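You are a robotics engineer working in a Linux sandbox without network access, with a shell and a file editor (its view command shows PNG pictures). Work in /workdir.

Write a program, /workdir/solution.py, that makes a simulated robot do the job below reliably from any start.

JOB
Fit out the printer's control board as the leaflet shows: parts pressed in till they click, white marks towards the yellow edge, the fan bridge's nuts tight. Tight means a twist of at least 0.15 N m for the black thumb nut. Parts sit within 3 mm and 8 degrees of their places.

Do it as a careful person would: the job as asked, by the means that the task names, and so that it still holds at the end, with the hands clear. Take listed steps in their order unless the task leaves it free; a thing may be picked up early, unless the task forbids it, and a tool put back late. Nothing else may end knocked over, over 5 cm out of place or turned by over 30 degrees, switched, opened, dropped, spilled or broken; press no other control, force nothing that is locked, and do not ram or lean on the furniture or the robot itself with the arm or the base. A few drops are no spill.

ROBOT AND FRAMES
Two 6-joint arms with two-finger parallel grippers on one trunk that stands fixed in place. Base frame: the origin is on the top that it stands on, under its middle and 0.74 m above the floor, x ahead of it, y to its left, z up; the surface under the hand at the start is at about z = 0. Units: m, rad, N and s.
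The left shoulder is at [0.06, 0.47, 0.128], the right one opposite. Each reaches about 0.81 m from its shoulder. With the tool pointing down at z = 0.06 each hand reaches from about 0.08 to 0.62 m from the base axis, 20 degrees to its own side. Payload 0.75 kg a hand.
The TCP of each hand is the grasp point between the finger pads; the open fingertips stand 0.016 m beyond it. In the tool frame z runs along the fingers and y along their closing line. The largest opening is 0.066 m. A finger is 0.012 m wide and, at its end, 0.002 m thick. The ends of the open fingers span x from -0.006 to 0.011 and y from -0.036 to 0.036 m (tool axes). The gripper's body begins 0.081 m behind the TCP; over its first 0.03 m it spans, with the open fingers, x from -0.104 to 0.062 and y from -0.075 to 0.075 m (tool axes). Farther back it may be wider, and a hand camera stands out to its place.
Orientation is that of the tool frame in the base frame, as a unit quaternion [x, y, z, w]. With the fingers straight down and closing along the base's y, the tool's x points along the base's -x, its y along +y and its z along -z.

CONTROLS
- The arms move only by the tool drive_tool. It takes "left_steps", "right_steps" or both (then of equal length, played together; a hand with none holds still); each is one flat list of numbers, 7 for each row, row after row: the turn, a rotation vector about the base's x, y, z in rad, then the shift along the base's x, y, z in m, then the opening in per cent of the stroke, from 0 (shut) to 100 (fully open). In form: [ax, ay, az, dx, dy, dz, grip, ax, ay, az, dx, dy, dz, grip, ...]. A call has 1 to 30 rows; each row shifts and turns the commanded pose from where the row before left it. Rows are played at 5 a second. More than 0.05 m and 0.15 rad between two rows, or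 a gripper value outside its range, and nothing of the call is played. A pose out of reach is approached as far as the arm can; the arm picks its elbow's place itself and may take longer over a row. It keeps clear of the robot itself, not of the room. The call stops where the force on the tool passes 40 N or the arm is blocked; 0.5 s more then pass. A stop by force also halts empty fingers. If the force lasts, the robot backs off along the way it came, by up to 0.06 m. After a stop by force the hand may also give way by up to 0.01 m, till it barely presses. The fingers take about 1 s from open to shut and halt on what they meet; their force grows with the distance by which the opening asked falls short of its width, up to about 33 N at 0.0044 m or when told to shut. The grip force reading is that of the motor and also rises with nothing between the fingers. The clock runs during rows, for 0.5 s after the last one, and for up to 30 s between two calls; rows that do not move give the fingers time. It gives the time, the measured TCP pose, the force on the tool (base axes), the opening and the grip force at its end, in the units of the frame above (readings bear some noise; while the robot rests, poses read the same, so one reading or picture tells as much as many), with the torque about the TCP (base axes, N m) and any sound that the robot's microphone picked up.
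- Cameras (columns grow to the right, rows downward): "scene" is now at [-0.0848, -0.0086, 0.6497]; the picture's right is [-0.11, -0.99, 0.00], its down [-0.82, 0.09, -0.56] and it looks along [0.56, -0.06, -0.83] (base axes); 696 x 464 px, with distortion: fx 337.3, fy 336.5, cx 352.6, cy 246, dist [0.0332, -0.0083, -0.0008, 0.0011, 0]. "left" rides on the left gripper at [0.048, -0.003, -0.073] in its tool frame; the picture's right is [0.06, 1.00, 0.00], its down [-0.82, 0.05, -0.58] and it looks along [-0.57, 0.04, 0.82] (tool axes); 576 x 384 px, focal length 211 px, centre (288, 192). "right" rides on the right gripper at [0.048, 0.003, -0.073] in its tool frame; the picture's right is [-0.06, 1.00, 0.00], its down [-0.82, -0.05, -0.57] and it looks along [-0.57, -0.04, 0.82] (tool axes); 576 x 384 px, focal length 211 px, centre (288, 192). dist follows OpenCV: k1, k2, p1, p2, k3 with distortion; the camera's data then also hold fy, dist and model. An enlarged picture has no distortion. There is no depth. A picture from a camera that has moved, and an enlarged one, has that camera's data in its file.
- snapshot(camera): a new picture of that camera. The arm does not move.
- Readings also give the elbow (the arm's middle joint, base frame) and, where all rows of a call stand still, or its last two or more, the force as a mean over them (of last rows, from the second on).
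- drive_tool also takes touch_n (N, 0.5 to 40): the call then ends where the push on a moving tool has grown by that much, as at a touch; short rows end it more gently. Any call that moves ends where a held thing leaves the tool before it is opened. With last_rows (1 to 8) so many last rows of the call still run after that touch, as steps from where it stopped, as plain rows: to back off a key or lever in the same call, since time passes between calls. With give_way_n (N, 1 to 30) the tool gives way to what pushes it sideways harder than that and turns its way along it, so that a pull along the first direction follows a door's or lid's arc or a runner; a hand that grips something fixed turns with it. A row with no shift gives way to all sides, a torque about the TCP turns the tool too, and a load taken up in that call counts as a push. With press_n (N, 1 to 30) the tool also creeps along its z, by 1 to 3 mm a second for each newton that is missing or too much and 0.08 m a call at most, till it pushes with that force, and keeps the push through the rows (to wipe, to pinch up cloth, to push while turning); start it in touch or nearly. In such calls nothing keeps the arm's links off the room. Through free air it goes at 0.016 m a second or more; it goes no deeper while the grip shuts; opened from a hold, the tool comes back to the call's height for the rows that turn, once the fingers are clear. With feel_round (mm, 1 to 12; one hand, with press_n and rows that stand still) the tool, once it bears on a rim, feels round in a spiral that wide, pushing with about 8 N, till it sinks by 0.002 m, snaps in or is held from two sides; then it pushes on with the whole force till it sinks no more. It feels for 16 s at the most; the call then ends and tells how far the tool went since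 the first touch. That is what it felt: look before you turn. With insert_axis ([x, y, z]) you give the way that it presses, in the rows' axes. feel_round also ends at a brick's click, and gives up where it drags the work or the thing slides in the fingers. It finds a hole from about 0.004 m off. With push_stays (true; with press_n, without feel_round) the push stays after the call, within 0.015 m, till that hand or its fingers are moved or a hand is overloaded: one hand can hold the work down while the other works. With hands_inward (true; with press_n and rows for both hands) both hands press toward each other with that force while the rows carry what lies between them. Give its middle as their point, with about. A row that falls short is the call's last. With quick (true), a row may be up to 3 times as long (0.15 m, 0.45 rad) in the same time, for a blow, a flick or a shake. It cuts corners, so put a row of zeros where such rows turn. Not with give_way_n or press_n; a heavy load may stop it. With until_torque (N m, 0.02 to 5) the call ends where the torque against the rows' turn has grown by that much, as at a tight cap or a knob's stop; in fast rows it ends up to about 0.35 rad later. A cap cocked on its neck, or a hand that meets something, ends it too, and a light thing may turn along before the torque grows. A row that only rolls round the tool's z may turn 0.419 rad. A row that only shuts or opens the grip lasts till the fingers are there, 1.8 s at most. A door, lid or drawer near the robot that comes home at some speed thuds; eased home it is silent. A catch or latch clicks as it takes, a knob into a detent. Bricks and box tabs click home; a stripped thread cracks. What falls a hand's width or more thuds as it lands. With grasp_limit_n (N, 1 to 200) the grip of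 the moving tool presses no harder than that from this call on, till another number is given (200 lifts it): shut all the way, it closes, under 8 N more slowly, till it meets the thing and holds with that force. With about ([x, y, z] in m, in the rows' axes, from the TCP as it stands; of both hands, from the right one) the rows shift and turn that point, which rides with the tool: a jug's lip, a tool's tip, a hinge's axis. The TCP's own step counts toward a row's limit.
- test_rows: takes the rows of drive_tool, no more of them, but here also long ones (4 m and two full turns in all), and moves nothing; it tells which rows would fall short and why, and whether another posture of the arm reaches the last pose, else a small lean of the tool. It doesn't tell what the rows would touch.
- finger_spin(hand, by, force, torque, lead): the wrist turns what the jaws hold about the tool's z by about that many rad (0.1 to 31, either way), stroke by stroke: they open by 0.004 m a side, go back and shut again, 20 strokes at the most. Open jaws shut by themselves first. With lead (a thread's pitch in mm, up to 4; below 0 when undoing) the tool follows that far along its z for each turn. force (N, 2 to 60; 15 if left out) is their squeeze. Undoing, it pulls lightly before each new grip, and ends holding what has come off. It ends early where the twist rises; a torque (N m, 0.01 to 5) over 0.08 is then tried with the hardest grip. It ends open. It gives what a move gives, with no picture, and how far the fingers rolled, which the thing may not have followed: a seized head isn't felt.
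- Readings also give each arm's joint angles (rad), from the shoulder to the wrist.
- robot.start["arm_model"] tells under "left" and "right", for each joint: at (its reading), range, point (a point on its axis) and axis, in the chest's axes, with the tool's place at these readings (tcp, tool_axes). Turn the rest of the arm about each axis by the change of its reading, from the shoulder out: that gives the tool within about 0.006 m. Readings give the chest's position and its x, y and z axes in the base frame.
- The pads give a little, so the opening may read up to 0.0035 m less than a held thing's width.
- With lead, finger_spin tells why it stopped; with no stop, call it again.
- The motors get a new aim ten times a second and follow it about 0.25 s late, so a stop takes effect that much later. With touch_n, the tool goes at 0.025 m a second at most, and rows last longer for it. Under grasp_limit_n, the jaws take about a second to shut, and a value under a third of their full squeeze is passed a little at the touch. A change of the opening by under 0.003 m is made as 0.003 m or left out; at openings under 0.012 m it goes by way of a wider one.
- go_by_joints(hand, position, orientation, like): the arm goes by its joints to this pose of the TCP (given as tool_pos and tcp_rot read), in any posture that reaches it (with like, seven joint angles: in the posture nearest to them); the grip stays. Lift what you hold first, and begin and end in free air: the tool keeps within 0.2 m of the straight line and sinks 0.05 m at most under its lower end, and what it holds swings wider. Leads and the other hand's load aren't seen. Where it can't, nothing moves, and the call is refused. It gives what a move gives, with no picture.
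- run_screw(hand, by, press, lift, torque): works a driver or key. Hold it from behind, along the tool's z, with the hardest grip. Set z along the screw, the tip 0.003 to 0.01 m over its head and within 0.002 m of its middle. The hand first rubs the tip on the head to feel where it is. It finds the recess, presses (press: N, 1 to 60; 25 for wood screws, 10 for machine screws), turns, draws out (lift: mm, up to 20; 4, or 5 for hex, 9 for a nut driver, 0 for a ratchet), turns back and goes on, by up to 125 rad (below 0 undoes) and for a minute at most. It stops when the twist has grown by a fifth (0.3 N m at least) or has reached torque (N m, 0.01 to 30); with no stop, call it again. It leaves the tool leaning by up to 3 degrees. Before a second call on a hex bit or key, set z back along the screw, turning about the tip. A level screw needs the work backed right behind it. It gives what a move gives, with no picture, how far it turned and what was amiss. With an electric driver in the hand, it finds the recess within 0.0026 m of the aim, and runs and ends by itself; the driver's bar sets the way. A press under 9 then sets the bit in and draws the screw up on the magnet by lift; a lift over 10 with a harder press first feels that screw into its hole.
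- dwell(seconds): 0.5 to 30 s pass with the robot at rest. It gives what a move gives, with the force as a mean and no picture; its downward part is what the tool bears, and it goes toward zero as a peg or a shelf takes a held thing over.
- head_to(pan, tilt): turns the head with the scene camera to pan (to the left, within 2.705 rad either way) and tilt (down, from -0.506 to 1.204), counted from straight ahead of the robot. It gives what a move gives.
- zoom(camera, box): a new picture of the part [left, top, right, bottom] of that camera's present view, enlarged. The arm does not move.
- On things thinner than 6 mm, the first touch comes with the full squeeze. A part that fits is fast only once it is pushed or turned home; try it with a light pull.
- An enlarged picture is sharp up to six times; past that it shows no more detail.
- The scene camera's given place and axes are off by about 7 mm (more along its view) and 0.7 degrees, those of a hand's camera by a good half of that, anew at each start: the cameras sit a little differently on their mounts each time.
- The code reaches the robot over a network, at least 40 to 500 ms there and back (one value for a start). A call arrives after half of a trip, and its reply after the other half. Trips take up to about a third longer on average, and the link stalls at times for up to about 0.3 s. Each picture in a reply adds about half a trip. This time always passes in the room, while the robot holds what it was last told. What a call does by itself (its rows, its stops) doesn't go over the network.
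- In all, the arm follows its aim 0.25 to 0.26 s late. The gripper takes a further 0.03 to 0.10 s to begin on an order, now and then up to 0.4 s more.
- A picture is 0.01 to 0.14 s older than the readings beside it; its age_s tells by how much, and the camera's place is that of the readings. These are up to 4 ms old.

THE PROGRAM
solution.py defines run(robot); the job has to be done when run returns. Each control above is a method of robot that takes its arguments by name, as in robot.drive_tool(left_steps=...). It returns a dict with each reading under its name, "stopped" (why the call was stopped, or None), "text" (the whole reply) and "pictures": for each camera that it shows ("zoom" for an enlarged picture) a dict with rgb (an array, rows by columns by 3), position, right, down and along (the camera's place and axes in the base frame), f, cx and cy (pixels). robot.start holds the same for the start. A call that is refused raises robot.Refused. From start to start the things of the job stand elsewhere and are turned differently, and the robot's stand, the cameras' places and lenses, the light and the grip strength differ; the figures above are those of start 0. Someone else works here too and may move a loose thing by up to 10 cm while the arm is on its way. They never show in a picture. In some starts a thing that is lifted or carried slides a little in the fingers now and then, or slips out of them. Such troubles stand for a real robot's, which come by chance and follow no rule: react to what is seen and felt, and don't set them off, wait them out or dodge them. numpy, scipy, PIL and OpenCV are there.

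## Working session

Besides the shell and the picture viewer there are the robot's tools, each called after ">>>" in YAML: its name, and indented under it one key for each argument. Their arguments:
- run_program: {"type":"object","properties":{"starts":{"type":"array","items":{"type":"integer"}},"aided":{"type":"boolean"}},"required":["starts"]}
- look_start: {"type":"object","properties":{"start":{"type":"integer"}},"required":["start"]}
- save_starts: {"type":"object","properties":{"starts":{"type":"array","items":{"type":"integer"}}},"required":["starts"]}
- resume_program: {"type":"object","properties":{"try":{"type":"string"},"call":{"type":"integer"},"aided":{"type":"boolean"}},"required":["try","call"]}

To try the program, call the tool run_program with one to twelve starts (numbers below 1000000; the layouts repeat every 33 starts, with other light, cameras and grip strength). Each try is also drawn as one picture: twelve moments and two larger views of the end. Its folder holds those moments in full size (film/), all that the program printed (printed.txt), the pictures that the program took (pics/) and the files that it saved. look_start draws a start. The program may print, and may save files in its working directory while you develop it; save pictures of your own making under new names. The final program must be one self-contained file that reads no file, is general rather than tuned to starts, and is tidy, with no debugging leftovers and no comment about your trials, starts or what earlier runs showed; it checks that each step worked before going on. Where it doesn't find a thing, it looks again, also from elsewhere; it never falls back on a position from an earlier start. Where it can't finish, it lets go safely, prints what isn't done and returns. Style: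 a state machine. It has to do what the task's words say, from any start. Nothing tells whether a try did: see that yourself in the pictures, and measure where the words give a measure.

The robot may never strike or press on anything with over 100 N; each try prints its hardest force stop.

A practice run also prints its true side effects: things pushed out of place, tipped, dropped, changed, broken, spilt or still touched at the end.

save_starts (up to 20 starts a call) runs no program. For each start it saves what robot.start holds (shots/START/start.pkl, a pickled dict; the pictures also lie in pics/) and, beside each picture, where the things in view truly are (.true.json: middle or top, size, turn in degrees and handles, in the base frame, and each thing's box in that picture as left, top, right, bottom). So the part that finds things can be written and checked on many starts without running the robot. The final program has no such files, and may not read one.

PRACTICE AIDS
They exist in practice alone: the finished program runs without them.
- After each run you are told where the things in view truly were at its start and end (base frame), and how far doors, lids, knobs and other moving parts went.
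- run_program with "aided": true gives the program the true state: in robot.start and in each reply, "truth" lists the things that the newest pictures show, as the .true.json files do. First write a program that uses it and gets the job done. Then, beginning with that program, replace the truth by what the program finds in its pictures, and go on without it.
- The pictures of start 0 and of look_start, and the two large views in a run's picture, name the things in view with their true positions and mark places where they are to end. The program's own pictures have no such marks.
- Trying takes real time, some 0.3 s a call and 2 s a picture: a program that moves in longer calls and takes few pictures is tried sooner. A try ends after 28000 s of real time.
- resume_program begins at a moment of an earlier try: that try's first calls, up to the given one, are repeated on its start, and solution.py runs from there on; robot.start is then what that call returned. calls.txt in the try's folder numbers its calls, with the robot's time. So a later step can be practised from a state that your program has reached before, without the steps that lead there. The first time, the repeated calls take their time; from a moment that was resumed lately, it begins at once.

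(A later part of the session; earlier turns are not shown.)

```bash
cd /workdir && cat /tmp/t1.py; cat dev/clean.py; cat dev/x8.py; cat dev/build.py; cat dev/ed.py; wc -l src/*.py
```

```text
exec(open('/workdir/dev/clean.py').read())
run='047_start213'
white=cwhite(run,1511); keep=pickle.load(open('/tmp/nutposes.pkl','rb'))
ims=[]
for b in keep:
    P=cpic(run,b,white)
    near=carry(inverse(P.camera),on_plane(P,P.size/2,18))
    t=time.time(); fit=locate_flat(P,NUT,near,[])
    W=P.camera@fit.pose
    print(b,'edges %.2f colour %.2f score %.0f seen %.0f'%(fit.edges,fit.colour,fit.score,fit.seen),carry(W,NUT.shape.middle),W[:3,2],'off',carry(keep[b],NUT.shape.middle)-near,'%.1fs'%(time.time()-t))
    ims.append(lab(over(show(P),NUT.shape,P,fit.pose),str(b)))
cv2.imwrite('/workdir/v/a.png',mont(ims,4,390))
exec(open('/workdir/dev/lib.py').read())
import os
from PIL import Image
def cnum(s): return int(os.path.basename(s).split('_')[0])
def cfiles(run): return sorted(glob.glob(f'/workdir/runs/{run}/pics/*.png'), key=cnum)
def cshot(f):
    c = json.load(open(f[:-3]+'json')); c['rgb'] = np.array(Image.open(f).convert('RGB')); return c
def cpic(run, n, white):
    f = [f for f in cfiles(run) if cnum(f) == n][0]
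    return Picture.of(cshot(f), white)
def cwhite(run, n, box=None):
    "white from the mat's colour in a wide picture"
    f = [f for f in cfiles(run) if cnum(f) == n][0]; rgb = cshot(f)['rgb'].reshape(-1,3).astype(float)
    m = (rgb[:,2] > rgb[:,0]*1.08) & (rgb[:,2] < rgb[:,0]*1.5) & (rgb.sum(1) > 250)
    c = rgb[m]; c = c[c.sum(1) >= np.percentile(c.sum(1), 50)]
    return np.median(c, 0)/MAT_COLOUR
def _skew(s):
    if not hasattr(s,'_sk'):
        s._sk=1
        for a in s.rig.arms: a.command=turn(np.array([1.5,1.2,0])*DEG)@a.command
_wrap(Job,'start_nut',before=_skew); Job.start_nut.__name__='start_nut'
def run(robot):
    job=Job(robot); job.MOST_FAILURES=6; DEADLINE[0]=1100
    job.todo=[PLAN[k] for k in (17,18,19)]
    job.run(job.clear_view); say('END')
import sys,glob
src='\n\n'.join(open(f).read() for f in sorted(glob.glob('/workdir/src/*.py')))
for f in sys.argv[1:]: src+='\n\n'+open('/workdir/dev/%s.py'%f).read()
compile(src,'solution.py','exec'); open('/workdir/solution.py','w').write(src); print(src.count('\n'),'lines')
def sub(path, old, new):
    path='/workdir/'+path; s=open(path).read(); assert s.count(old)==1, (path, s.count(old), old[:70]); open(path,'w').write(s.replace(old,new))
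def between(path, start, end, new):
    path='/workdir/'+path; s=open(path).read(); assert s.count(start)==1, (path, s.count(start), start[:70]); a=s.index(start); b=s.index(end,a+1) if end else len(s); open(path,'w').write(s[:a]+new+s[b:])
   116 src/10_geometry.py
   145 src/20_shapes.py
   436 src/30_vision.py
   211 src/35_things.py
    80 src/40_kinematics.py
   255 src/50_rig.py
    81 src/55_calibration.py
   128 src/60_room.py
    82 src/65_spots.py
   339 src/70_survey.py
   195 src/75_finder.py
   373 src/80_planner.py
   610 src/90_job.py
  3051 total
```

```bash
cd /workdir && sed -n 84,185p src/30_vision.py; cat src/65_spots.py; cat runs/047_start213/printed.txt
```

```text
        telling = 1.0
        if surroundings:
            cell = np.clip(np.sqrt(picture.rgb) * 17, 0, 19).astype(int) @ np.array([400, 20, 1])
            rim = np.ones(cell.shape, bool)
            rim[len(rim) // 7:-(len(rim) // 7), len(rim) // 7:-(len(rim) // 7)] = False
            telling = 1 / (1 + 150 * np.bincount(cell[rim], minlength=8000)[cell] / rim.sum())
        colour = likeness * telling - 0.7 * (1 - likeness)
        if surroundings:
            colour += 1.2 * telling * (colour_maps(picture.rgb, 0.65) - likeness)
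        colour[COLOURS.index("metal")] = likeness[COLOURS.index("metal")] - 0.6
        tone = np.sqrt(picture.rgb + 0.02) * 230
        gx, gy = cv2.Sobel(tone, -1, 1, 0) / 8, cv2.Sobel(tone, -1, 0, 1) / 8
        xx, xy, yy = (np.einsum("ijk,ijk->ij", a, b) for a, b in ((gx, gx), (gx, gy), (gy, gy)))
        total = xx + yy + 1e-6
        strength = total / (total + 40)
        edges = []
        for a in np.arange(self.BINS) * np.pi / self.BINS:
            s, c = np.float32(np.sin(a)), np.float32(np.cos(a))
            share = (xx * s * s - 2 * xy * s * c + yy * c * c) / total
            share *= share
            edges.append(strength * share * share - 0.22)
        self.sharp = np.concatenate([colour, edges]).astype("f")
        self._blurred = {}

    def maps(self, blur):
        if blur not in self._blurred:
            maps = np.array([cv2.GaussianBlur(m, (0, 0), blur) for m in self.sharp])
            maps[len(COLOURS):] = (maps[len(COLOURS):] + 0.22) * np.sqrt(max(1.0, blur)) - 0.22
            maps[:, [0, -1]], maps[:, :, [0, -1]] = 0, 0
            self._blurred[blur] = maps
        return self._blurred[blur]

    def layers(self, colours, directions):
        """Map index of face points with these colours, then of edge points with these directions."""
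        bins = np.round(directions * self.BINS / np.pi).astype(int) % self.BINS + len(COLOURS)
        return np.concatenate([np.broadcast_to(colours, bins.shape[:-1] + colours.shape[-1:]), bins], -1)

    def lookup(self, blur, layers, u, v):
        maps = self.maps(blur)
        _, rows, columns = maps.shape
        u, v = np.clip(u + 0.5, 0, columns - 1).astype(np.int32), np.clip(v + 0.5, 0, rows - 1).astype(np.int32)
        return maps.ravel().take((layers * (rows * columns)).astype(np.int32) + v * columns + u)

    def scorer(self, T, sight):
        """A function that scores small moves (turns about a pivot, shifts) of the model at pose T."""
        picture = self.picture
        edge = carry(T, sight.edge)
        along = picture.project(edge + sight.tangent @ T[:3, :3].T) - picture.project(edge)
        layers = self.layers(sight.colour, np.arctan2(along[:, 1], along[:, 0]))
        points = np.vstack([carry(T, sight.face), edge])
        weight = np.r_[np.full(len(sight.face), sight.face_area), EDGE_WORTH * sight.edge_weight].astype("f")

        def score(steps, pivot, blur):
            R = Rotation.from_rotvec(steps[:, :3]).as_matrix().astype("f")
            moved = R @ (points - pivot).T.astype("f") + (pivot + steps[:, 3:]).astype("f")[:, :, None]
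            scale = np.float32(picture.focal) / np.maximum(moved[:, 2], 1)
            u, v = (moved[:, k] * scale + np.float32(picture.centre[k]) for k in (0, 1))
            size = np.float32(pivot[2]) / (pivot[2] + steps[:, 5])
            return self.lookup(blur, layers, u, v) @ weight / weight.sum() * size ** 1.5

        return score


EDGE_WORTH = 4.0  # mm2 of matching face that one mm of matching edge is worth
EDGE_BIAS = 0.12  # mm by which blur and glare may shift an outline


@dataclass
class Fit:
    """A model's pose in a camera's frame, with the evidence for it."""
    pose: np.ndarray
    edges: float = 0.0      # share of its visible edges that the picture has
    colour: float = 0.0     # share of its visible faces that have their colour
    score: float = 0.0      # evidence in all, to rank poses of one model in one picture
    seen: float = 0.0       # mm of visible edge
    information: np.ndarray = field(default_factory=lambda: np.zeros((6, 6)))
    pull: np.ndarray = field(default_factory=lambda: np.zeros(6))  # of the picture on the pose, against the prior

    @property
    def good(self):
        return self.seen > 20 and (self.edges > 0.55 or self.edges > 0.4 and self.edges + self.colour > 0.9)

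    @property
    def fair(self):
        """Good enough for a thing that was expected here; a dark one shows few edges against dark fingers."""
        return self.good or self.seen > 20 and self.edges > 0.28 and self.colour > 0.85

    @property
    def covariance(self):
        """Of the turn about the fit's pivot and of the shift, in the model's axes."""
        return np.linalg.inv(self.information + np.diag([4.0] * 3 + [1e-3] * 3))

    def weighed(self, expected, covariance, pivot, scale_error=0.008):
        """Weighs it against an expected pose. Returns the likeliest pose, its covariance, and the log of the odds."""
        noise = doubt(0.3 * DEG, 0.1, self.pose, scale_error * norm(self.pose[:3, 3]))
        damping = np.linalg.inv(np.eye(6) + self.information @ noise @ noise.T)
        information, hold = damping @ self.information, np.linalg.inv(covariance)
        back = gap(np.eye(4), inverse(self.pose) @ expected, pivot)
        pull, after = damping @ self.pull + hold @ back, np.linalg.inv(information + hold)
        odds = (pull @ after @ pull - back @ hold @ back - np.linalg.slogdet(np.eye(6) + covariance @ information)[1]) / 2
        return self.pose @ nudge(after @ pull, pivot), after, odds

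# ---------------------------------------------------------------------------------------------
# Patches of colour
# ---------------------------------------------------------------------------------------------

PART_COLOURS = sorted({kind.colour for kind, _ in PLAN})
# Least width, least area and greatest length of a patch, for the colours that the bench itself has.
PATCH_SIZES = {"black": (6, 90, 130), "gold": (3, 25, 65), "orange": (3, 25, 65), "green": (3, 25, 65)}
BENCH_LOW, BENCH_HIGH = np.array([-60.0, -760.0]), np.array([700.0, 760.0])  # where parts are sought


@dataclass(eq=False)
class Spot:
    """A patch of colour that may be a part."""
    colour: str
    at: np.ndarray
    area: float


def over_board(board, point):
    return bool((np.abs(carry(inverse(board), point)[:2]) < (70, 109)).all())


def out_of_bounds(mat, point, margin=0.0):
    """Whether a point lies where other things are kept, by more than a margin."""
    point = carry(inverse(mat), point)
    return bool(SURROUNDINGS.distance(point - margin * unit(point * (1, 1, 0))) <= 0)


def on_plane(picture, pixel, height):
    """The point at this height that a pixel shows."""
    ray, eye = picture.ray(pixel) @ picture.camera[:3, :3].T, picture.camera[:3, 3]
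    return eye + ray * ((height - eye[2]) / np.minimum(ray[..., 2:], -0.05))


def outlines(picture, things):
    """Mask of the pixels that these things, with their poses in the base frame, cover."""
    mask = np.zeros(picture.size[::-1], "u1")
    for shape, place in things:
        for corners, _, _ in shape.solids:
            seen = carry(inverse(picture.camera) @ place, corners)
            ahead, behind = seen[seen[:, 2] > 5], seen[seen[:, 2] <= 5]
            if len(ahead):
                cuts = [a + (b - a) * (a[2] - 5) / (a[2] - b[2]) for a in ahead for b in behind]
                pixels = np.clip(picture.project(np.vstack([ahead] + cuts)), -30000, 30000)
                cv2.fillConvexPoly(mask, cv2.convexHull(np.round(pixels).astype(np.int32)), 1)
    return mask


def find_spots(picture, known, board, mat):
    """The patches of the parts' colours in a picture, but for the things known to be there."""
    rim = np.array([(u, v) for u in np.linspace(0, 1, 5) for v in np.linspace(0, 1, 5)]) * picture.size
    footprint, eye = on_plane(picture, rim, 10)[:, :2], picture.camera[:3, 3]
    low, high = np.maximum(footprint.min(0), BENCH_LOW), np.minimum(footprint.max(0), BENCH_HIGH)
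    if (high - low).min() < 30:
        return []
    grid = np.stack(np.meshgrid(np.arange(low[0], high[0]), np.arange(low[1], high[1]), [10.0]), -1)[:, :, 0]
    seen = carry(inverse(picture.camera), grid)
    pixels = picture.project(seen).astype("f")
    from_above = cv2.remap(cv2.blur(picture.rgb, (2, 2)), pixels, None, cv2.INTER_LINEAR, borderMode=cv2.BORDER_REPLICATE)
    covered = cv2.remap(outlines(picture, known) | (picture.rgb.max(2) == 0), pixels, None, cv2.INTER_NEAREST)
    usable = picture.shows(seen) & (seen[..., 2] < 2.5 * picture.focal) & (cv2.dilate(covered, np.ones((5, 5))) == 0)
    tone = np.clip(np.sqrt(from_above) * 230, 0, 255).astype("u1")
    stands_out = usable & (cv2.absdiff(tone, cv2.medianBlur(tone, 71)).max(2) > 22)
    likeness, spots = colour_maps(from_above), []
    for colour in PART_COLOURS:
        mask = (stands_out & (likeness[COLOURS.index(colour)] > 0.5)).astype("u1")
        thinnest, smallest, longest = PATCH_SIZES.get(colour, (2, 15, 65))
        mask = cv2.morphologyEx(mask, cv2.MORPH_CLOSE, np.ones((3, 3)))
        mask = cv2.morphologyEx(mask, cv2.MORPH_OPEN, np.ones((thinnest, thinnest)))
        _, _, stats, middles = cv2.connectedComponentsWithStats(mask)
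        share = cv2.blur(likeness[COLOURS.index(colour)] * usable, (61, 61))
        for (_, _, width, height, area), middle in zip(stats[1:], middles[1:]):
            sprawling = colour == "gold" and share[int(middle[1]), int(middle[0])] > 0.45
            if area > smallest and max(width, height) < longest and not sprawling:
                at = np.r_[low + middle, 10.0]
                higher = eye + (at - eye) * (eye[2] - BOARD_HEIGHT - 8) / (eye[2] - 10)
                start, end = carry(inverse(board), [eye, at])
                if over_board(board, higher):
                    spots.append(Spot(colour, higher, float(area)))
                elif not out_of_bounds(mat, at, 40) and SUPPLY.cast(start, (end - start)[None])[0][0] > 1:
                    spots.append(Spot(colour, at, float(area)))
    return spots
insert: stopped in row 4 (left hand): the held thing left the tool; the commanded pose is now the measured one
inspect: the processor has slipped out
insert: the green terminal block does not go in
pick: the orange terminal block is not where it was
hand_over: stopped in row 30 (left hand): the held thing left the tool; the commanded pose is now the measured one
inspect: the thumb nut has slipped out
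find: no thumb nut is to be found
find: no thumb nut is to be found
find: no thumb nut is to be found
Not done: thumb nut
```

```bash
cd /workdir && cat src/90_job.py
```

```text
# ---------------------------------------------------------------------------------------------
# The job
# ---------------------------------------------------------------------------------------------

# Tries to land a part, in mm beside its seat along the camera's view, where that camera judges worst.
ASIDES = (0, 0, 0, 1.2, -1.2, 2.2, -2.2)
DRAGGED = np.diag([0.016, 0.016, 0.035, 4, 4, 3])  # how far the work may have moved the board since the last look


class Job:
    """The state machine. Each state is a method that does one step, checks it, and returns the next state."""
    MOST_FAILURES = 20  # for one part
    TWIST = 0.26        # N m to which the nuts are tightened
    WRIST_RANGE = 2.7   # rad that the wrist rolls each way to turn them

    def __init__(self, robot):
        self.bench = Bench(robot)
        self.rig, self.room, self.finder = self.bench.rig, self.bench.room, Finder(self.bench)
        self.todo = list(PLAN)
        self.planner = None     # for the part in hand
        self.part = None
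        self.last_seen = None   # where that part was, if it has been lost
        self.arm = None         # the arm that last held it
        self.grasp = None       # with which the other hand is to take it over
        self.seat = None        # its pose in the board's frame when it is fitted
        self.calibrated = self.board_in_doubt = self.pressed = False
        self.failures = self.passes = self.strokes = 0

    def run(self, state):
        while state is not None:
            try:
                state = state()
            except FAULTS as trouble:
                print(f"{state.__name__}: {trouble}")
                self.failures += getattr(trouble, "weight", 1)
                self.board_in_doubt |= isinstance(trouble, Bump)
                state = self.recover if self.failures < self.MOST_FAILURES else self.give_up

    # ----- getting ready

    def clear_view(self):
        """Takes both hands straight out to the sides."""
        for arm in self.rig.arms:
            self.rig.follow(arm, arm.line(forward(arm.name, arm.home), 35), 1)
        return self.calibrate

    def calibrate(self):
        for arm in self.rig.arms:
            self.bench.park(arm)
        self.bench.find_board()
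        for arm in self.rig.arms:
            self.bench.calibrate(arm)
        self.calibrated = True
        self.finder.survey()
        return self.locate_bridge

    def locate_bridge(self):
        """The bridge lies among the small parts, so the hands have to know where."""
        if self.finder.find(BRIDGE) is None:
            raise Missing("the fan bridge is not to be found")
        return self.begin_part

    def begin_part(self):
        self.rig.latched = False
        if not self.todo:
            return self.finish
        self.planner = Planner(self.bench, *self.todo[0])
        self.part = self.last_seen = self.seat = None
        self.failures = self.strokes = 0
        return self.find

    def end_part(self):
        self.bench.parts.remove(self.part)
        self.bench.fitted.append((self.part.kind, self.seat))
        self.todo.pop(0)
        return self.begin_part

    # ----- getting a part into the right hand, the right way round

    def find(self):
        kind = self.planner.kind
        self.part = self.finder.find(kind, self.last_seen)
        if self.part is None:
            raise Missing(f"no {kind.name} is to be found")
        return self.pick

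    def lose(self, why):
        """Forgets the part, but not where it was."""
        part, self.part, self.seat, self.strokes = self.part, None, None, 0
        on_board = over_board(self.bench.board, part.middle) and part.middle[2] > BOARD_HEIGHT - 10
        self.last_seen = np.r_[part.middle[:2], 10 + BOARD_HEIGHT * on_board]
        self.bench.parts.remove(part)
        if part.holder is not None:
            part.holder.load = None
        raise Trouble(f"the {part.kind.name} {why}")

    def take(self, arm, grasp, back):
        """Closes a hand on the part, after a look from `back` mm short of it."""
        rig, bench, part = self.rig, self.bench, self.part
        loose, goal = part.holder is None, part.pose @ grasp.closing
        tight = loose and not grasp.slant and hand_clearance(goal[None], grasp.width[None], SPARE, self.planner.obstacles(part))[0] < 3.5
        arm.grip, away = min(FULL_OPENING, grasp.width + 2 * (RELEASE if tight else SPARE)), -goal[:3, 2]
        self.room.approach(arm, goal @ shift(-back * Z), *([30 * Z + 15 * away] * loose), 35 * away)
        expected = part.pose
        astray = np.eye(4) if loose else bench.compare_hands(part, arm)
        if not bench.watch(arm, part, 0.04, 2.5, astray=astray) and not bench.hides(part.middle, arm.pose[None, :3, 3])[0]:
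            rig.withdraw(arm, 40 * away)
            if loose:
                self.lose("is not where it was")
            raise Trouble(f"the other hand does not see the {part.kind.name}")
        if loose:
            bench.ground(part)
        moved = gap(expected, part.pose, part.kind.shape.middle)
        if norm(moved[3:]) > (10 if loose else 7) or norm(moved[:3]) > (12 if loose else 7) * DEG:
            rig.withdraw(arm, 40 * away)
            raise Trouble(f"the {part.kind.name} is not as it was")
        rig.settle(arm, part.pose @ grasp.closing @ shift(-(back - 2) * Z), 1.2, 3.0, 2)
        rig.move(arm, part.pose @ grasp.closing, 5)
        if gap(part.pose @ grasp.closing, arm.tool, TIP)[3:] @ away > 3 and arm.force @ away > 7:
            rig.withdraw(arm, 40 * away)
            raise Trouble(f"a fingertip meets something on its way to the {part.kind.name}")
        rig.settle(arm, part.pose @ grasp.closing, 0.9, 0.8, 3)
        floor = hand_clearance(arm.tool[None], np.array([grasp.width]), SPARE, bench.floors())[0] if loose else np.inf
        if floor < 2.5 and carry(part.pose, part.kind.body.hull)[:, 2].max() - carry(arm.tool, TIP)[2] < 7:
            rig.move(arm, shift(-(max(0, floor) + 1) * Z) @ arm.tool)
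            if arm.force[2] > 12:
                rig.relax(arm)
        error = gap(part.pose @ grasp.closing, arm.tool, TIP)[3:] @ goal[:3, :3]
        rig.set_grip(arm, 0)
        any_hold = loose and part.kind is not BRIDGE and part.middle[2] < BOARD_HEIGHT
        if not max(1.0, 2.0 if any_hold else grasp.width - 4.5) < arm.opening < grasp.width + 2.5:
            rig.set_grip(arm, grasp.width + 2 * SPARE + 3)
            rig.withdraw(arm, 45 * away)
            if loose:
                self.lose("was missed")
            raise Trouble(f"the other hand missed the {part.kind.name}")
        if not loose:
            part.holder.load = None
        part.pinch(arm, shift(-error * (1, 0, 1)) @ inverse(grasp.tool))

    def pick(self):
        part, self.passes, self.seat = self.part, 0, None
        on_stud = part.kind is NUT and self.choose_stud()
        try:
            arm, grasp = self.planner.first_grasp(part)
        except Trouble:
            self.lose("cannot be taken as it seems to lie")
        self.bench.make_way(arm)
        self.take(arm, grasp, 17)
        if on_stud and not self.comes_off():
            return self.screw
        board, outline = self.bench.board, carry(part.pose, part.kind.body.points) * (1, 1, 0)
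        if part.middle[2] < BOARD_HEIGHT and BOARD_BODY.distance(carry(inverse(board), outline + (BOARD_HEIGHT - 5) * Z)).min() < 2:
            self.rig.withdraw(arm, 8 * Z + 16 * unit((part.middle - board[:3, 3]) * (1, 1, 0)), 5)  # out from under the board's rim
        self.rig.withdraw(arm, 40 * Z, 8)
        return self.inspect

    def inspect(self):
        """Sees how the part sits in the hand, and decides how to go on."""
        part = self.part
        part.sure = min(part.sure, 70)  # which way round it is has to show anew in every hold
        self.measure_hold(0.07, 1.5)
        _, hold, self.grasp = self.planner.onward(part.holder, self.planner.hold(part), FETCHING_OUT + 1 + self.failures)
        if hold is None or self.grasp is not None and self.passes >= 4:
            return self.put_down
        if self.grasp is not None:
            return self.hand_over
        self.seat, self.strokes = self.planner.best_seat(part), 0
        self.rig.latched = self.pressed = False
        return {BRIDGE: self.lay_bridge, NUT: self.start_nut}.get(part.kind, self.insert)

    def measure_hold(self, angle, distance, picture=None):
        part, arm = self.part, self.part.holder
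        if arm.opening < 1:
            self.lose("has slipped out")
        if self.bench.watch(arm, part, angle, distance, picture) or self.bench.watch(arm, part, 0.2, 4.0):
            return
        if part.kind is not BRIDGE:
            picture = arm.close_up(around(carry(arm.tool, TIP), part.kind.shape.radius + 15))
            near, _ = patch_near(picture, part.kind.colour, carry(inverse(arm.mount), TIP), 30)
            fit = locate(picture, part.kind, near, self.bench.covers(arm, part))
            if fit.good:
                anew = sighted(part.kind, arm, fit)
                anew.turn(min(part.kind.symmetry, key=lambda S: angle_between(anew.pose @ S, part.pose)))
                part.pose, part.covariance, part.sure = anew.pose, anew.covariance, 0.0
                return
        raise Trouble(f"the {part.kind.name} is not to be made out in the hand")

    def hand_over(self):
        part, grasp, giver = self.part, self.grasp, self.part.holder
        taker = self.rig.other(giver)
        self.passes += 1
        self.bench.make_way(giver)
        self.room.travel(giver, self.planner.meeting(part, grasp))
        self.take(taker, grasp, 20)
        self.rig.set_grip(giver, giver.opening + 1.2 + 2 * SPARE)
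        self.rig.withdraw(giver, -60 * giver.tool[:3, 2], 8)
        return self.inspect

    def let_go(self, spare, back=22):
        part, arm = self.part, self.part.holder
        self.rig.relax(arm)
        part.place, part.holder, arm.load, self.arm = part.pose, None, None, arm
        part.loosen(1.5 * DEG, 0.7)
        self.rig.set_grip(arm, arm.opening + 1.2 + 2 * spare)
        if back:
            self.rig.withdraw(arm, -back * arm.tool[:3, 2], 5)

    def set_down(self):
        arm = self.part.holder
        self.bench.make_way(arm)
        goal = self.planner.resting_place(self.part)
        self.room.approach(arm, shift(6 * Z) @ goal, 40 * Z)
        self.rig.settle(arm, goal, 3, 1, 2)
        self.let_go(SPARE)
        self.rig.withdraw(arm, 30 * Z)

    def put_down(self):
        """Sets the part down in the open, to take it anew."""
        self.set_down()
        self.lose("had to be set down")

    # ----- pressing a part in

    def see_socket(self, arm, picture, hidden):
        """The seat's pose in the base frame, as this picture shows it; or a wider one, if it shows too little."""
        bench, pivot = self.bench, self.seat[:3, 3]
        matcher, expected = Matcher(picture, bench.looks, None, hidden), inverse(arm.pose) @ bench.board
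        spread = 1.5 * bench.calibration.spread(arm, pivot)
        fit = matcher.track(expected, spread + doubt(0.004, 1), pivot, 4, 0.66)
        if fit.edges < 0.62:
            fit = max(fit, matcher.track(expected, spread + DRAGGED, pivot, 5, 0.62), key=lambda fit: fit.score)
        if fit.edges < 0.52 or fit.edges * fit.seen < 160:
            matcher = Matcher(arm.close_up(around(carry(bench.board, pivot), 70)), bench.looks, None, hidden)
            wide = max((matcher.track(T, spread + DRAGGED, pivot, 4, 0.62) for T in (expected, fit.pose)), key=lambda fit: fit.score)
            fit = wide if wide.edges > min(0.55, fit.edges) else fit
        if fit.edges < 0.35:
            self.board_in_doubt = True
            raise Trouble("the socket is not to be made out")
        if fit.edges > 0.5:
            bench.note_board(arm.pose @ fit.pose, pivot)
        return arm.pose @ fit.pose @ self.seat

    def socket_picture(self, arm):
        return arm.close_up(np.vstack([around(carry(self.bench.board, self.seat[:3, 3]), 32), carry(self.part.pose, self.part.kind.shape.hull)]))

    def sight(self, aside=0.0):
        """Sees the held part and its socket in one picture. Returns the seat's pose, so many mm off along the view."""
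        arm, held = self.part.holder, self.part.place
        picture = self.socket_picture(arm)
        self.measure_hold(0.03, 0.7, picture)
        if angle_between(held, self.part.place) > 50 * DEG:
            raise Trouble(f"the {self.part.kind.name} is not held as it seemed")
        socket = self.see_socket(arm, picture, self.bench.covers(arm))
        return shift(aside * unit((socket - arm.pose)[:3, 3] * (1, 1, 0))) @ socket

    def offset(self, socket):
        """The held part's turn from its seat, and where the end of its stem is from the socket's mouth."""
        end = (0, 0, -self.part.kind.stem)
        T = inverse(socket) @ self.part.pose
        return turn_vector(T[:3, :3]), carry(T, end)

    def hover(self, socket, height):
        """The tool's pose that holds the end of the part's stem so high over the socket's mouth."""
        return socket @ shift((self.part.kind.stem + height) * Z) @ inverse(self.part.place)

    def bring(self, rim):
        """Brings the held part over a rim that lies so high over its socket's mouth."""
        arm = self.part.holder
        self.bench.make_way(arm)
        self.room.approach(arm, self.hover(self.bench.board @ self.seat, rim + 7), 45 * Z, 25 * Z)

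    def land(self, rim, points, aside):
        """Lowers the held part gently on that rim, steering by some points of it. Returns the seat's pose."""
        rig, part, arm = self.rig, self.part, self.part.holder
        socket = self.sight(aside)
        rig.settle(arm, self.hover(socket, rim + 2.5), 0.55, 1.5, 7, carry(part.place, points))
        heights = list(self.offset(socket)[1][2] + np.array([4, 2, 0]))
        while heights[-1] > rim - 3 and np.diff(heights[-3:]).min() < -0.6 and len(heights) < 10:
            rig.move(arm, self.hover(socket, heights[-1] - 2), 3)
            heights.append(self.offset(socket)[1][2])
        rig.push(arm, carry(part.pose, np.mean(points, 0)), [-4 * socket[:3, 2]] * 3)
        return socket

    def lift_off(self, rim, socket):
        """Lifts the held part clear of that rim, if it comes free; if it clicks or holds on to the board, it is let down again."""
        rig, arm = self.rig, self.part.holder
        rig.relax(arm)
        start, low = arm.tool, self.offset(socket)[1][2]
        for pull in (5, 6, 7, 8, 9):
            if rig.latched:
                break
            rig.withdraw(arm, pull * Z, 3)
            rise = self.offset(socket)[1][2] - low
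            if rise > 4 and (low < rim - 2 or self.part.kind is NUT) and self.has_risen(socket, max(2.5, 0.4 * rise)):
                break
            if rise > max(4, rim + 3.5 - low):
                return True
        rig.move(arm, start, 3)
        rig.settle(arm, start, 3, 1.5, 1)
        return False

    def has_risen(self, socket, height):
        """Whether the board is seen to have risen by so much, or is no longer to be made out."""
        arm = self.part.holder
        try:
            return (self.see_socket(arm, self.socket_picture(arm), self.bench.covers(arm)) - socket)[2, 3] > height
        except Trouble:
            return True

    def insert(self):
        part, arm, held = self.part, self.part.holder, self.part.place
        self.bring(0)
        for aside in ASIDES:
            self.land(0, [(0, 0, -part.kind.stem)], aside)
            socket = self.sight(aside)
            if self.push_in(socket):
                return self.release
            _, at = self.offset(socket)
            if -2.6 < at[2] < 2.5:  # it stands on the socket's rim, which tells how far from the camera it is
                ray = unit(part.middle - arm.pose[:3, 3])
                part.pose = shift(ray * np.clip((at[2] + 0.4) / -(ray @ socket[:3, 2]), -2, 3)) @ part.pose
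            if not self.lift_off(0, socket):
                return self.release
            if angle_between(held, part.place) > 18 * DEG:
                raise Trouble(f"the {part.kind.name} has swung round in the fingers")
        raise Trouble(f"the {part.kind.name} does not go in")

    def push_in(self, socket):
        """Pushes harder and harder, as long as the part goes straight in. Says whether it is in."""
        rig, part, arm = self.rig, self.part, self.part.holder
        (turned, first), bias = self.offset(socket), np.zeros(3)
        astray = norm(first[:2]) + 10 * abs(turned[2])
        if rig.latched or astray > 1.6 + 0.4 * (first[2] < -1.8) or first[2] < 0.7 - part.kind.stem:
            return rig.latched
        for force in (9, 14, 18, 22, 25):
            sway = np.r_[-socket[:3, :3] @ (turned + bias), 0, 0, 0]
            stopped = rig.push(arm, carry(part.pose, (0, 0, 0)), [-force * socket[:3, 2]] * 3, [sway] * 3)["stopped"]
            turned, at = self.offset(socket)
            bias += 0.7 * (turned - np.clip(turned, -1 * DEG, 1 * DEG))
            if rig.latched:
                return True
            stuck = at[2] > -3.2 and at[2] > max(-1.8, first[2] - 0.6) or at[2] > -2.5 and force > 14
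            if stopped or norm((at - first)[:2]) > 2.5 or at[2] < -3 - part.kind.stem or stuck and (force > 9 or astray > 0.9):
                return False
        return True

    def release(self):
        self.let_go(RELEASE)
        return self.check

    def see_placed(self, angle=0.04):
        """Looks at the part that has been let go. Returns its seat's pose in the base frame."""
        bench, part, arm = self.bench, self.part, self.arm
        picture = self.socket_picture(arm)
        seen = bench.watch(arm, part, angle, 1.5, picture)
        if seen < 0.55 and not max(seen, bench.watch(arm, part, 0.15, 4.0, picture)):
            self.rig.withdraw(arm, 40 * Z)
            self.board_in_doubt = True
            if self.is_fixed():
                raise Trouble(f"the {part.kind.name} is not to be made out at its place")
            self.lose("is not at its place")
        return self.see_socket(arm, picture, bench.covers(arm) + in_view(arm, [(part.kind.body, part.pose)]))

    def misfit(self):
        """The turn and shift of the part that has been let go from its seat."""
        placed = inverse(self.see_placed()) @ self.part.pose
        return min((gap(np.eye(4), placed @ S) for S in self.part.kind.symmetry), key=lambda error: norm(error[:3]))

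    def is_fixed(self):
        """Whether the part has clicked, or the nut is well on its thread."""
        return self.seat is not None and (self.strokes > 2 if self.part.kind is NUT else self.rig.latched)

    def check(self):
        """Looks whether the part sits home. One that stands straight in its socket, but has not clicked, is pressed on."""
        error = self.misfit()
        tilt, aside = norm(error[:3]), norm(error[3:5])
        if not self.rig.latched and not self.pressed and tilt < 4 * DEG and aside < 2.7:
            return self.press
        self.rig.withdraw(self.arm, 35 * Z)
        if not self.rig.latched or tilt > 7.5 * DEG or aside > 2.7:
            raise Trouble(f"the {self.part.kind.name} does not sit home")
        return self.end_part

    def press(self):
        """Presses the part home with the shut fingertips."""
        rig, part, arm = self.rig, self.part, self.arm
        top, down = carry(part.pose, part.kind.top), -self.bench.board[:3, 2]
        self.pressed = True
        rig.withdraw(arm, max(0.0, top[2] + 10 - carry(arm.tool, TIP)[2]) * Z)
        rig.set_grip(arm, 0)
        if arm.opening < 1:
            over = shift(top - carry(arm.tool, TIP)) @ arm.tool
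            rig.move(arm, shift(4 * Z) @ over, 6)
            rig.settle(arm, shift(3 * Z) @ over, 0.8, 1.5, 3)
            rig.move(arm, shift(-1 * Z) @ over, 2)
            for force in (10, 17, 23):
                sway = gap(arm.tool, over, TIP) * (1, 1, 1, 1, 1, 0)
                if norm(sway[3:]) > 4 or rig.push(arm, carry(arm.tool, TIP), [force * down] * 4, [sway] * 4)["stopped"] or rig.latched:
                    break
            rig.relax(arm)
            rig.withdraw(arm, 20 * Z, 6)
        rig.set_grip(arm, 30)
        part.loosen(2 * DEG, 2)
        return self.check

    # ----- the bridge and its nuts

    def lay_bridge(self):
        rig, part, arm = self.rig, self.part, self.part.holder
        self.bring(STUD)
        for aside in ASIDES:
            socket = self.land(STUD, [(0, y, 0) for _, y, _ in POSTS], aside)
            for _ in range(5):
                height = self.offset(socket)[1][2]
                rig.push(arm, part.middle, [-4 * socket[:3, 2]] * 3, [np.r_[gap(part.pose, socket)[:3], 0, 0, 0]] * 3)
                if self.offset(socket)[1][2] > height - 0.6:
                    break
            socket = self.sight()
            if self.offset(socket)[1][2] < 2.5:
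                self.let_go(RELEASE + 1)
                rig.withdraw(arm, 25 * Z)
                return self.check_bridge
            self.lift_off(STUD, socket)
        raise Trouble("the fan bridge does not go over its studs")

    def check_bridge(self):
        error = self.misfit()
        if norm(error[3:5]) > 3.5 or error[5] > 4.5 or norm(error[:3]) > 2.5 * DEG:
            raise Trouble("the fan bridge sits askew")
        return self.end_part

    def choose_stud(self):
        """The nut goes on the nearest free stud. Says whether it may be on it already."""
        board = self.bench.board
        self.todo.sort(key=lambda step: norm(carry(board, step[1]) - self.part.middle))
        self.seat = self.planner.seat = shift(self.todo[0][1])
        self.planner.targets = {}
        return norm(carry(inverse(board @ self.seat), self.part.middle) - 10 * Z) < 13

    def start_nut(self):
        """Sets the nut on its stud and gives it a first turn; a short one, if it is not held on the wrist's axis."""
        part, arm = self.part, self.part.holder
        self.bring(STUD_END)
        for aside in ASIDES:
            self.land(STUD_END, [(0, 0, 0)], aside)
            self.strokes = 1
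            socket = self.sight(aside)
            if norm(self.offset(socket)[1][:2]) < 1.3:
                wobble = norm(part.place[:2, 3]) + lean(part.place) / DEG
                stroke = 2 * np.arcsin(3 / wobble) if wobble > 3 else np.inf
                self.rig.roll(arm, min(stroke, self.WRIST_RANGE - arm.motors[5]), 0.2, until_torque=0.15)
                socket = self.sight(aside)
                if norm(self.offset(socket)[1][:2]) < 1.8:
                    return self.screw
            if not self.lift_off(STUD_END, socket):
                return self.screw
            self.strokes = 0
        raise Trouble("the nut does not find its stud")

    def comes_off(self):
        """Tries whether the held nut can be lifted off its stud; if not, it is on the thread."""
        self.strokes = max(3, self.strokes)
        if self.lift_off(STUD_END, self.sight()):
            self.strokes = 0
        return self.strokes == 0

    def regrip(self, roll):
        """Takes the nut anew, square to its stud, with the wrist rolled to this angle. Returns the nut's height."""
        rig, part = self.rig, self.part
        if part.holder is not None:
            self.let_go(8, 0)
        arm = self.arm
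        arm.grip = 40

        def grip_pose(seat, height, spare=0):
            joints = backward(arm.name, arm.eased(seat @ pose(DOWN, (0, 0, height + 4 + TIP[2])), spare))
            return forward(arm.name, np.r_[joints[:5], arm.joints[5]])

        seat = self.bench.board @ self.seat
        above = grip_pose(seat, np.clip(self.offset(seat)[1][2], 0, STUD_END) + 12, 9)
        if norm(gap(arm.tool, above)[3:]) > 35:
            self.bench.make_way(arm)
            self.room.travel(arm, backward(arm.name, arm.eased(shift(30 * Z) @ above)))
        rig.move(arm, above)
        rig.relax(arm)
        rig.wind(arm, roll)
        seat = self.see_placed(0.15)
        turned, at = self.offset(seat)
        if norm(at[:2]) > (9 if at[2] < 5.5 else 3.5) or lean(pose(DOWN) @ inverse(seat) @ part.pose) > 20 * DEG:
            self.strokes = part.sure = 0
            raise Trouble("the nut is off its stud")
        if norm(at[:2]) > 3 + self.failures:
            self.board_in_doubt = True
            raise Trouble("the nut and its stud are not seen in one place")
        part.place = seat @ pose(spin(2, turned[2]), at[2] * Z)
        rig.settle(arm, grip_pose(seat, np.clip(at[2] - 1, 0, STUD_END)), 0.6, 1.3, 7, [TIP[2] * Z])
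        rig.set_grip(arm, 0)
        part.pinch(arm, inverse(arm.tool) @ part.pose)
        if abs(arm.opening - 22.5) > 2.5:
            raise Trouble("the fingers missed the nut")
        return at[2]

    def screw(self):
        """Turns the nut on by one stroke of the wrist."""
        self.part.sure = np.inf
        height = self.regrip(-self.WRIST_RANGE)
        rig, arm = self.rig, self.arm
        self.strokes += 1
        if height > max(5, STUD_END + 3 - 0.6 * self.strokes) and self.comes_off():
            raise Trouble("the nut does not take the thread")
        if self.strokes > 16:
            raise Trouble("the nut does not get tight")
        rig.push(arm, self.part.middle, [-(3 if self.strokes < 4 else 0.1) * Z] * 2)
        return self.screw if rig.roll(arm, self.WRIST_RANGE - arm.motors[5], 0.3, until_torque=0.13) else self.tighten

    def tighten(self):
        """Turns on by small steps, till the nut holds against the twist; a push keeps the board from turning along."""
        arm, twists = self.arm, [0.0, 0.0]
        self.rig.push(arm, self.part.middle, [-6 * Z] * 2)
        while arm.motors[5] < self.WRIST_RANGE + 0.1 and len(twists) < 14:
            self.rig.roll(arm, 0.05)
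            twists.append(-arm.torque @ arm.tool[:3, 2])
            if min(twists[-2:]) > self.TWIST or np.sum(np.array(twists) > 0.75 * self.TWIST) > 6:
                self.let_go(8)
                return self.check_nut
        return self.screw

    def check_nut(self):
        """A nut that is tight before it is down has jammed, and is undone by a stroke."""
        if self.offset(self.see_placed(0.15))[1][2] < (4.6 if self.strokes > 5 else 3.5):
            self.rig.withdraw(self.arm, 30 * Z)
            return self.end_part
        self.regrip(self.WRIST_RANGE)
        self.rig.roll(self.arm, -self.WRIST_RANGE - self.arm.motors[5], 0.3)
        self.strokes = 1
        raise Trouble("the nut had jammed")

    # ----- when things go wrong

    def recover(self):
        if not self.calibrated:
            return self.calibrate
        if self.planner is None:
            return self.locate_bridge
        self.planner.whim, self.planner.targets = 0.1 * self.failures, {}
        for arm in self.rig.arms:
            self.rig.relax(arm)
        part = self.part
        if part is not None and part.holder is not None and (self.strokes or self.is_fixed()):
            self.let_go(8 if part.kind is NUT else RELEASE)
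        self.draw_back()
        if self.board_in_doubt:
            self.board_in_doubt = False
            self.bench.follow_board()
        if part is None:
            return self.find
        part.loosen(3 * DEG, 2)
        if part.holder is not None:
            return self.put_down if self.failures % 4 == 0 and part.holder.opening > 1 else self.inspect
        if self.strokes or self.is_fixed():
            part.place = self.bench.board @ self.seat @ shift(max(0, STUD_END - self.strokes) * Z * (part.kind is NUT))
            return self.screw if part.kind is NUT else self.check_again
        return self.pick

    def draw_back(self):
        """Takes the hands away from the board and from each other."""
        for arm in self.rig.arms:
            tips, other = carry(arm.tool, TIP), self.rig.other(arm)
            if arm.load is None and other.load is not None and norm(tips - other.load.middle) < 70:
                self.rig.set_grip(arm, max(arm.grip, arm.opening + 2 * SPARE))
                self.rig.withdraw(arm, -50 * arm.tool[:3, 2])
            elif over_board(self.bench.board, tips) and tips[2] < BOARD_HEIGHT + 70:
                self.rig.withdraw(arm, 25 * Z)

    def check_again(self):
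        """Looks from elsewhere at a part that has clicked, but did not seem to sit home."""
        views = [self.arm.pose]
        for _ in range(3):
            self.arm = self.finder.look_at(self.part.middle, (125, 200), earlier=views) or self.arm
            views.append(self.arm.pose)
            with contextlib.suppress(Trouble):
                error = self.misfit()
                if norm(error[3:]) < 3.5 and norm(error[:3]) < 8 * DEG and self.is_fixed():
                    return self.end_part
            if not self.is_fixed():
                raise Trouble("a part has come out of its socket again")
        print(f"Not sure: the {self.part.kind.name} has clicked, but was not seen to sit right")
        return self.end_part

    def give_up(self):
        """Lets go of everything, and says what is left."""
        print("Not done:", ", ".join(kind.name for kind, _ in self.todo))
        with contextlib.suppress(*FAULTS):
            if self.part is not None and self.part.holder is not None:
                self.set_down()
        return self.finish

    def finish(self):
        if self.rig.mishap:
            print("Not sure: a fitted part was heard to come unlatched")
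        for arm in self.rig.arms:
            with contextlib.suppress(*FAULTS):
                self.bench.park(arm)
        return None


def run(robot):
    job = Job(robot)
    job.run(job.clear_view)
```

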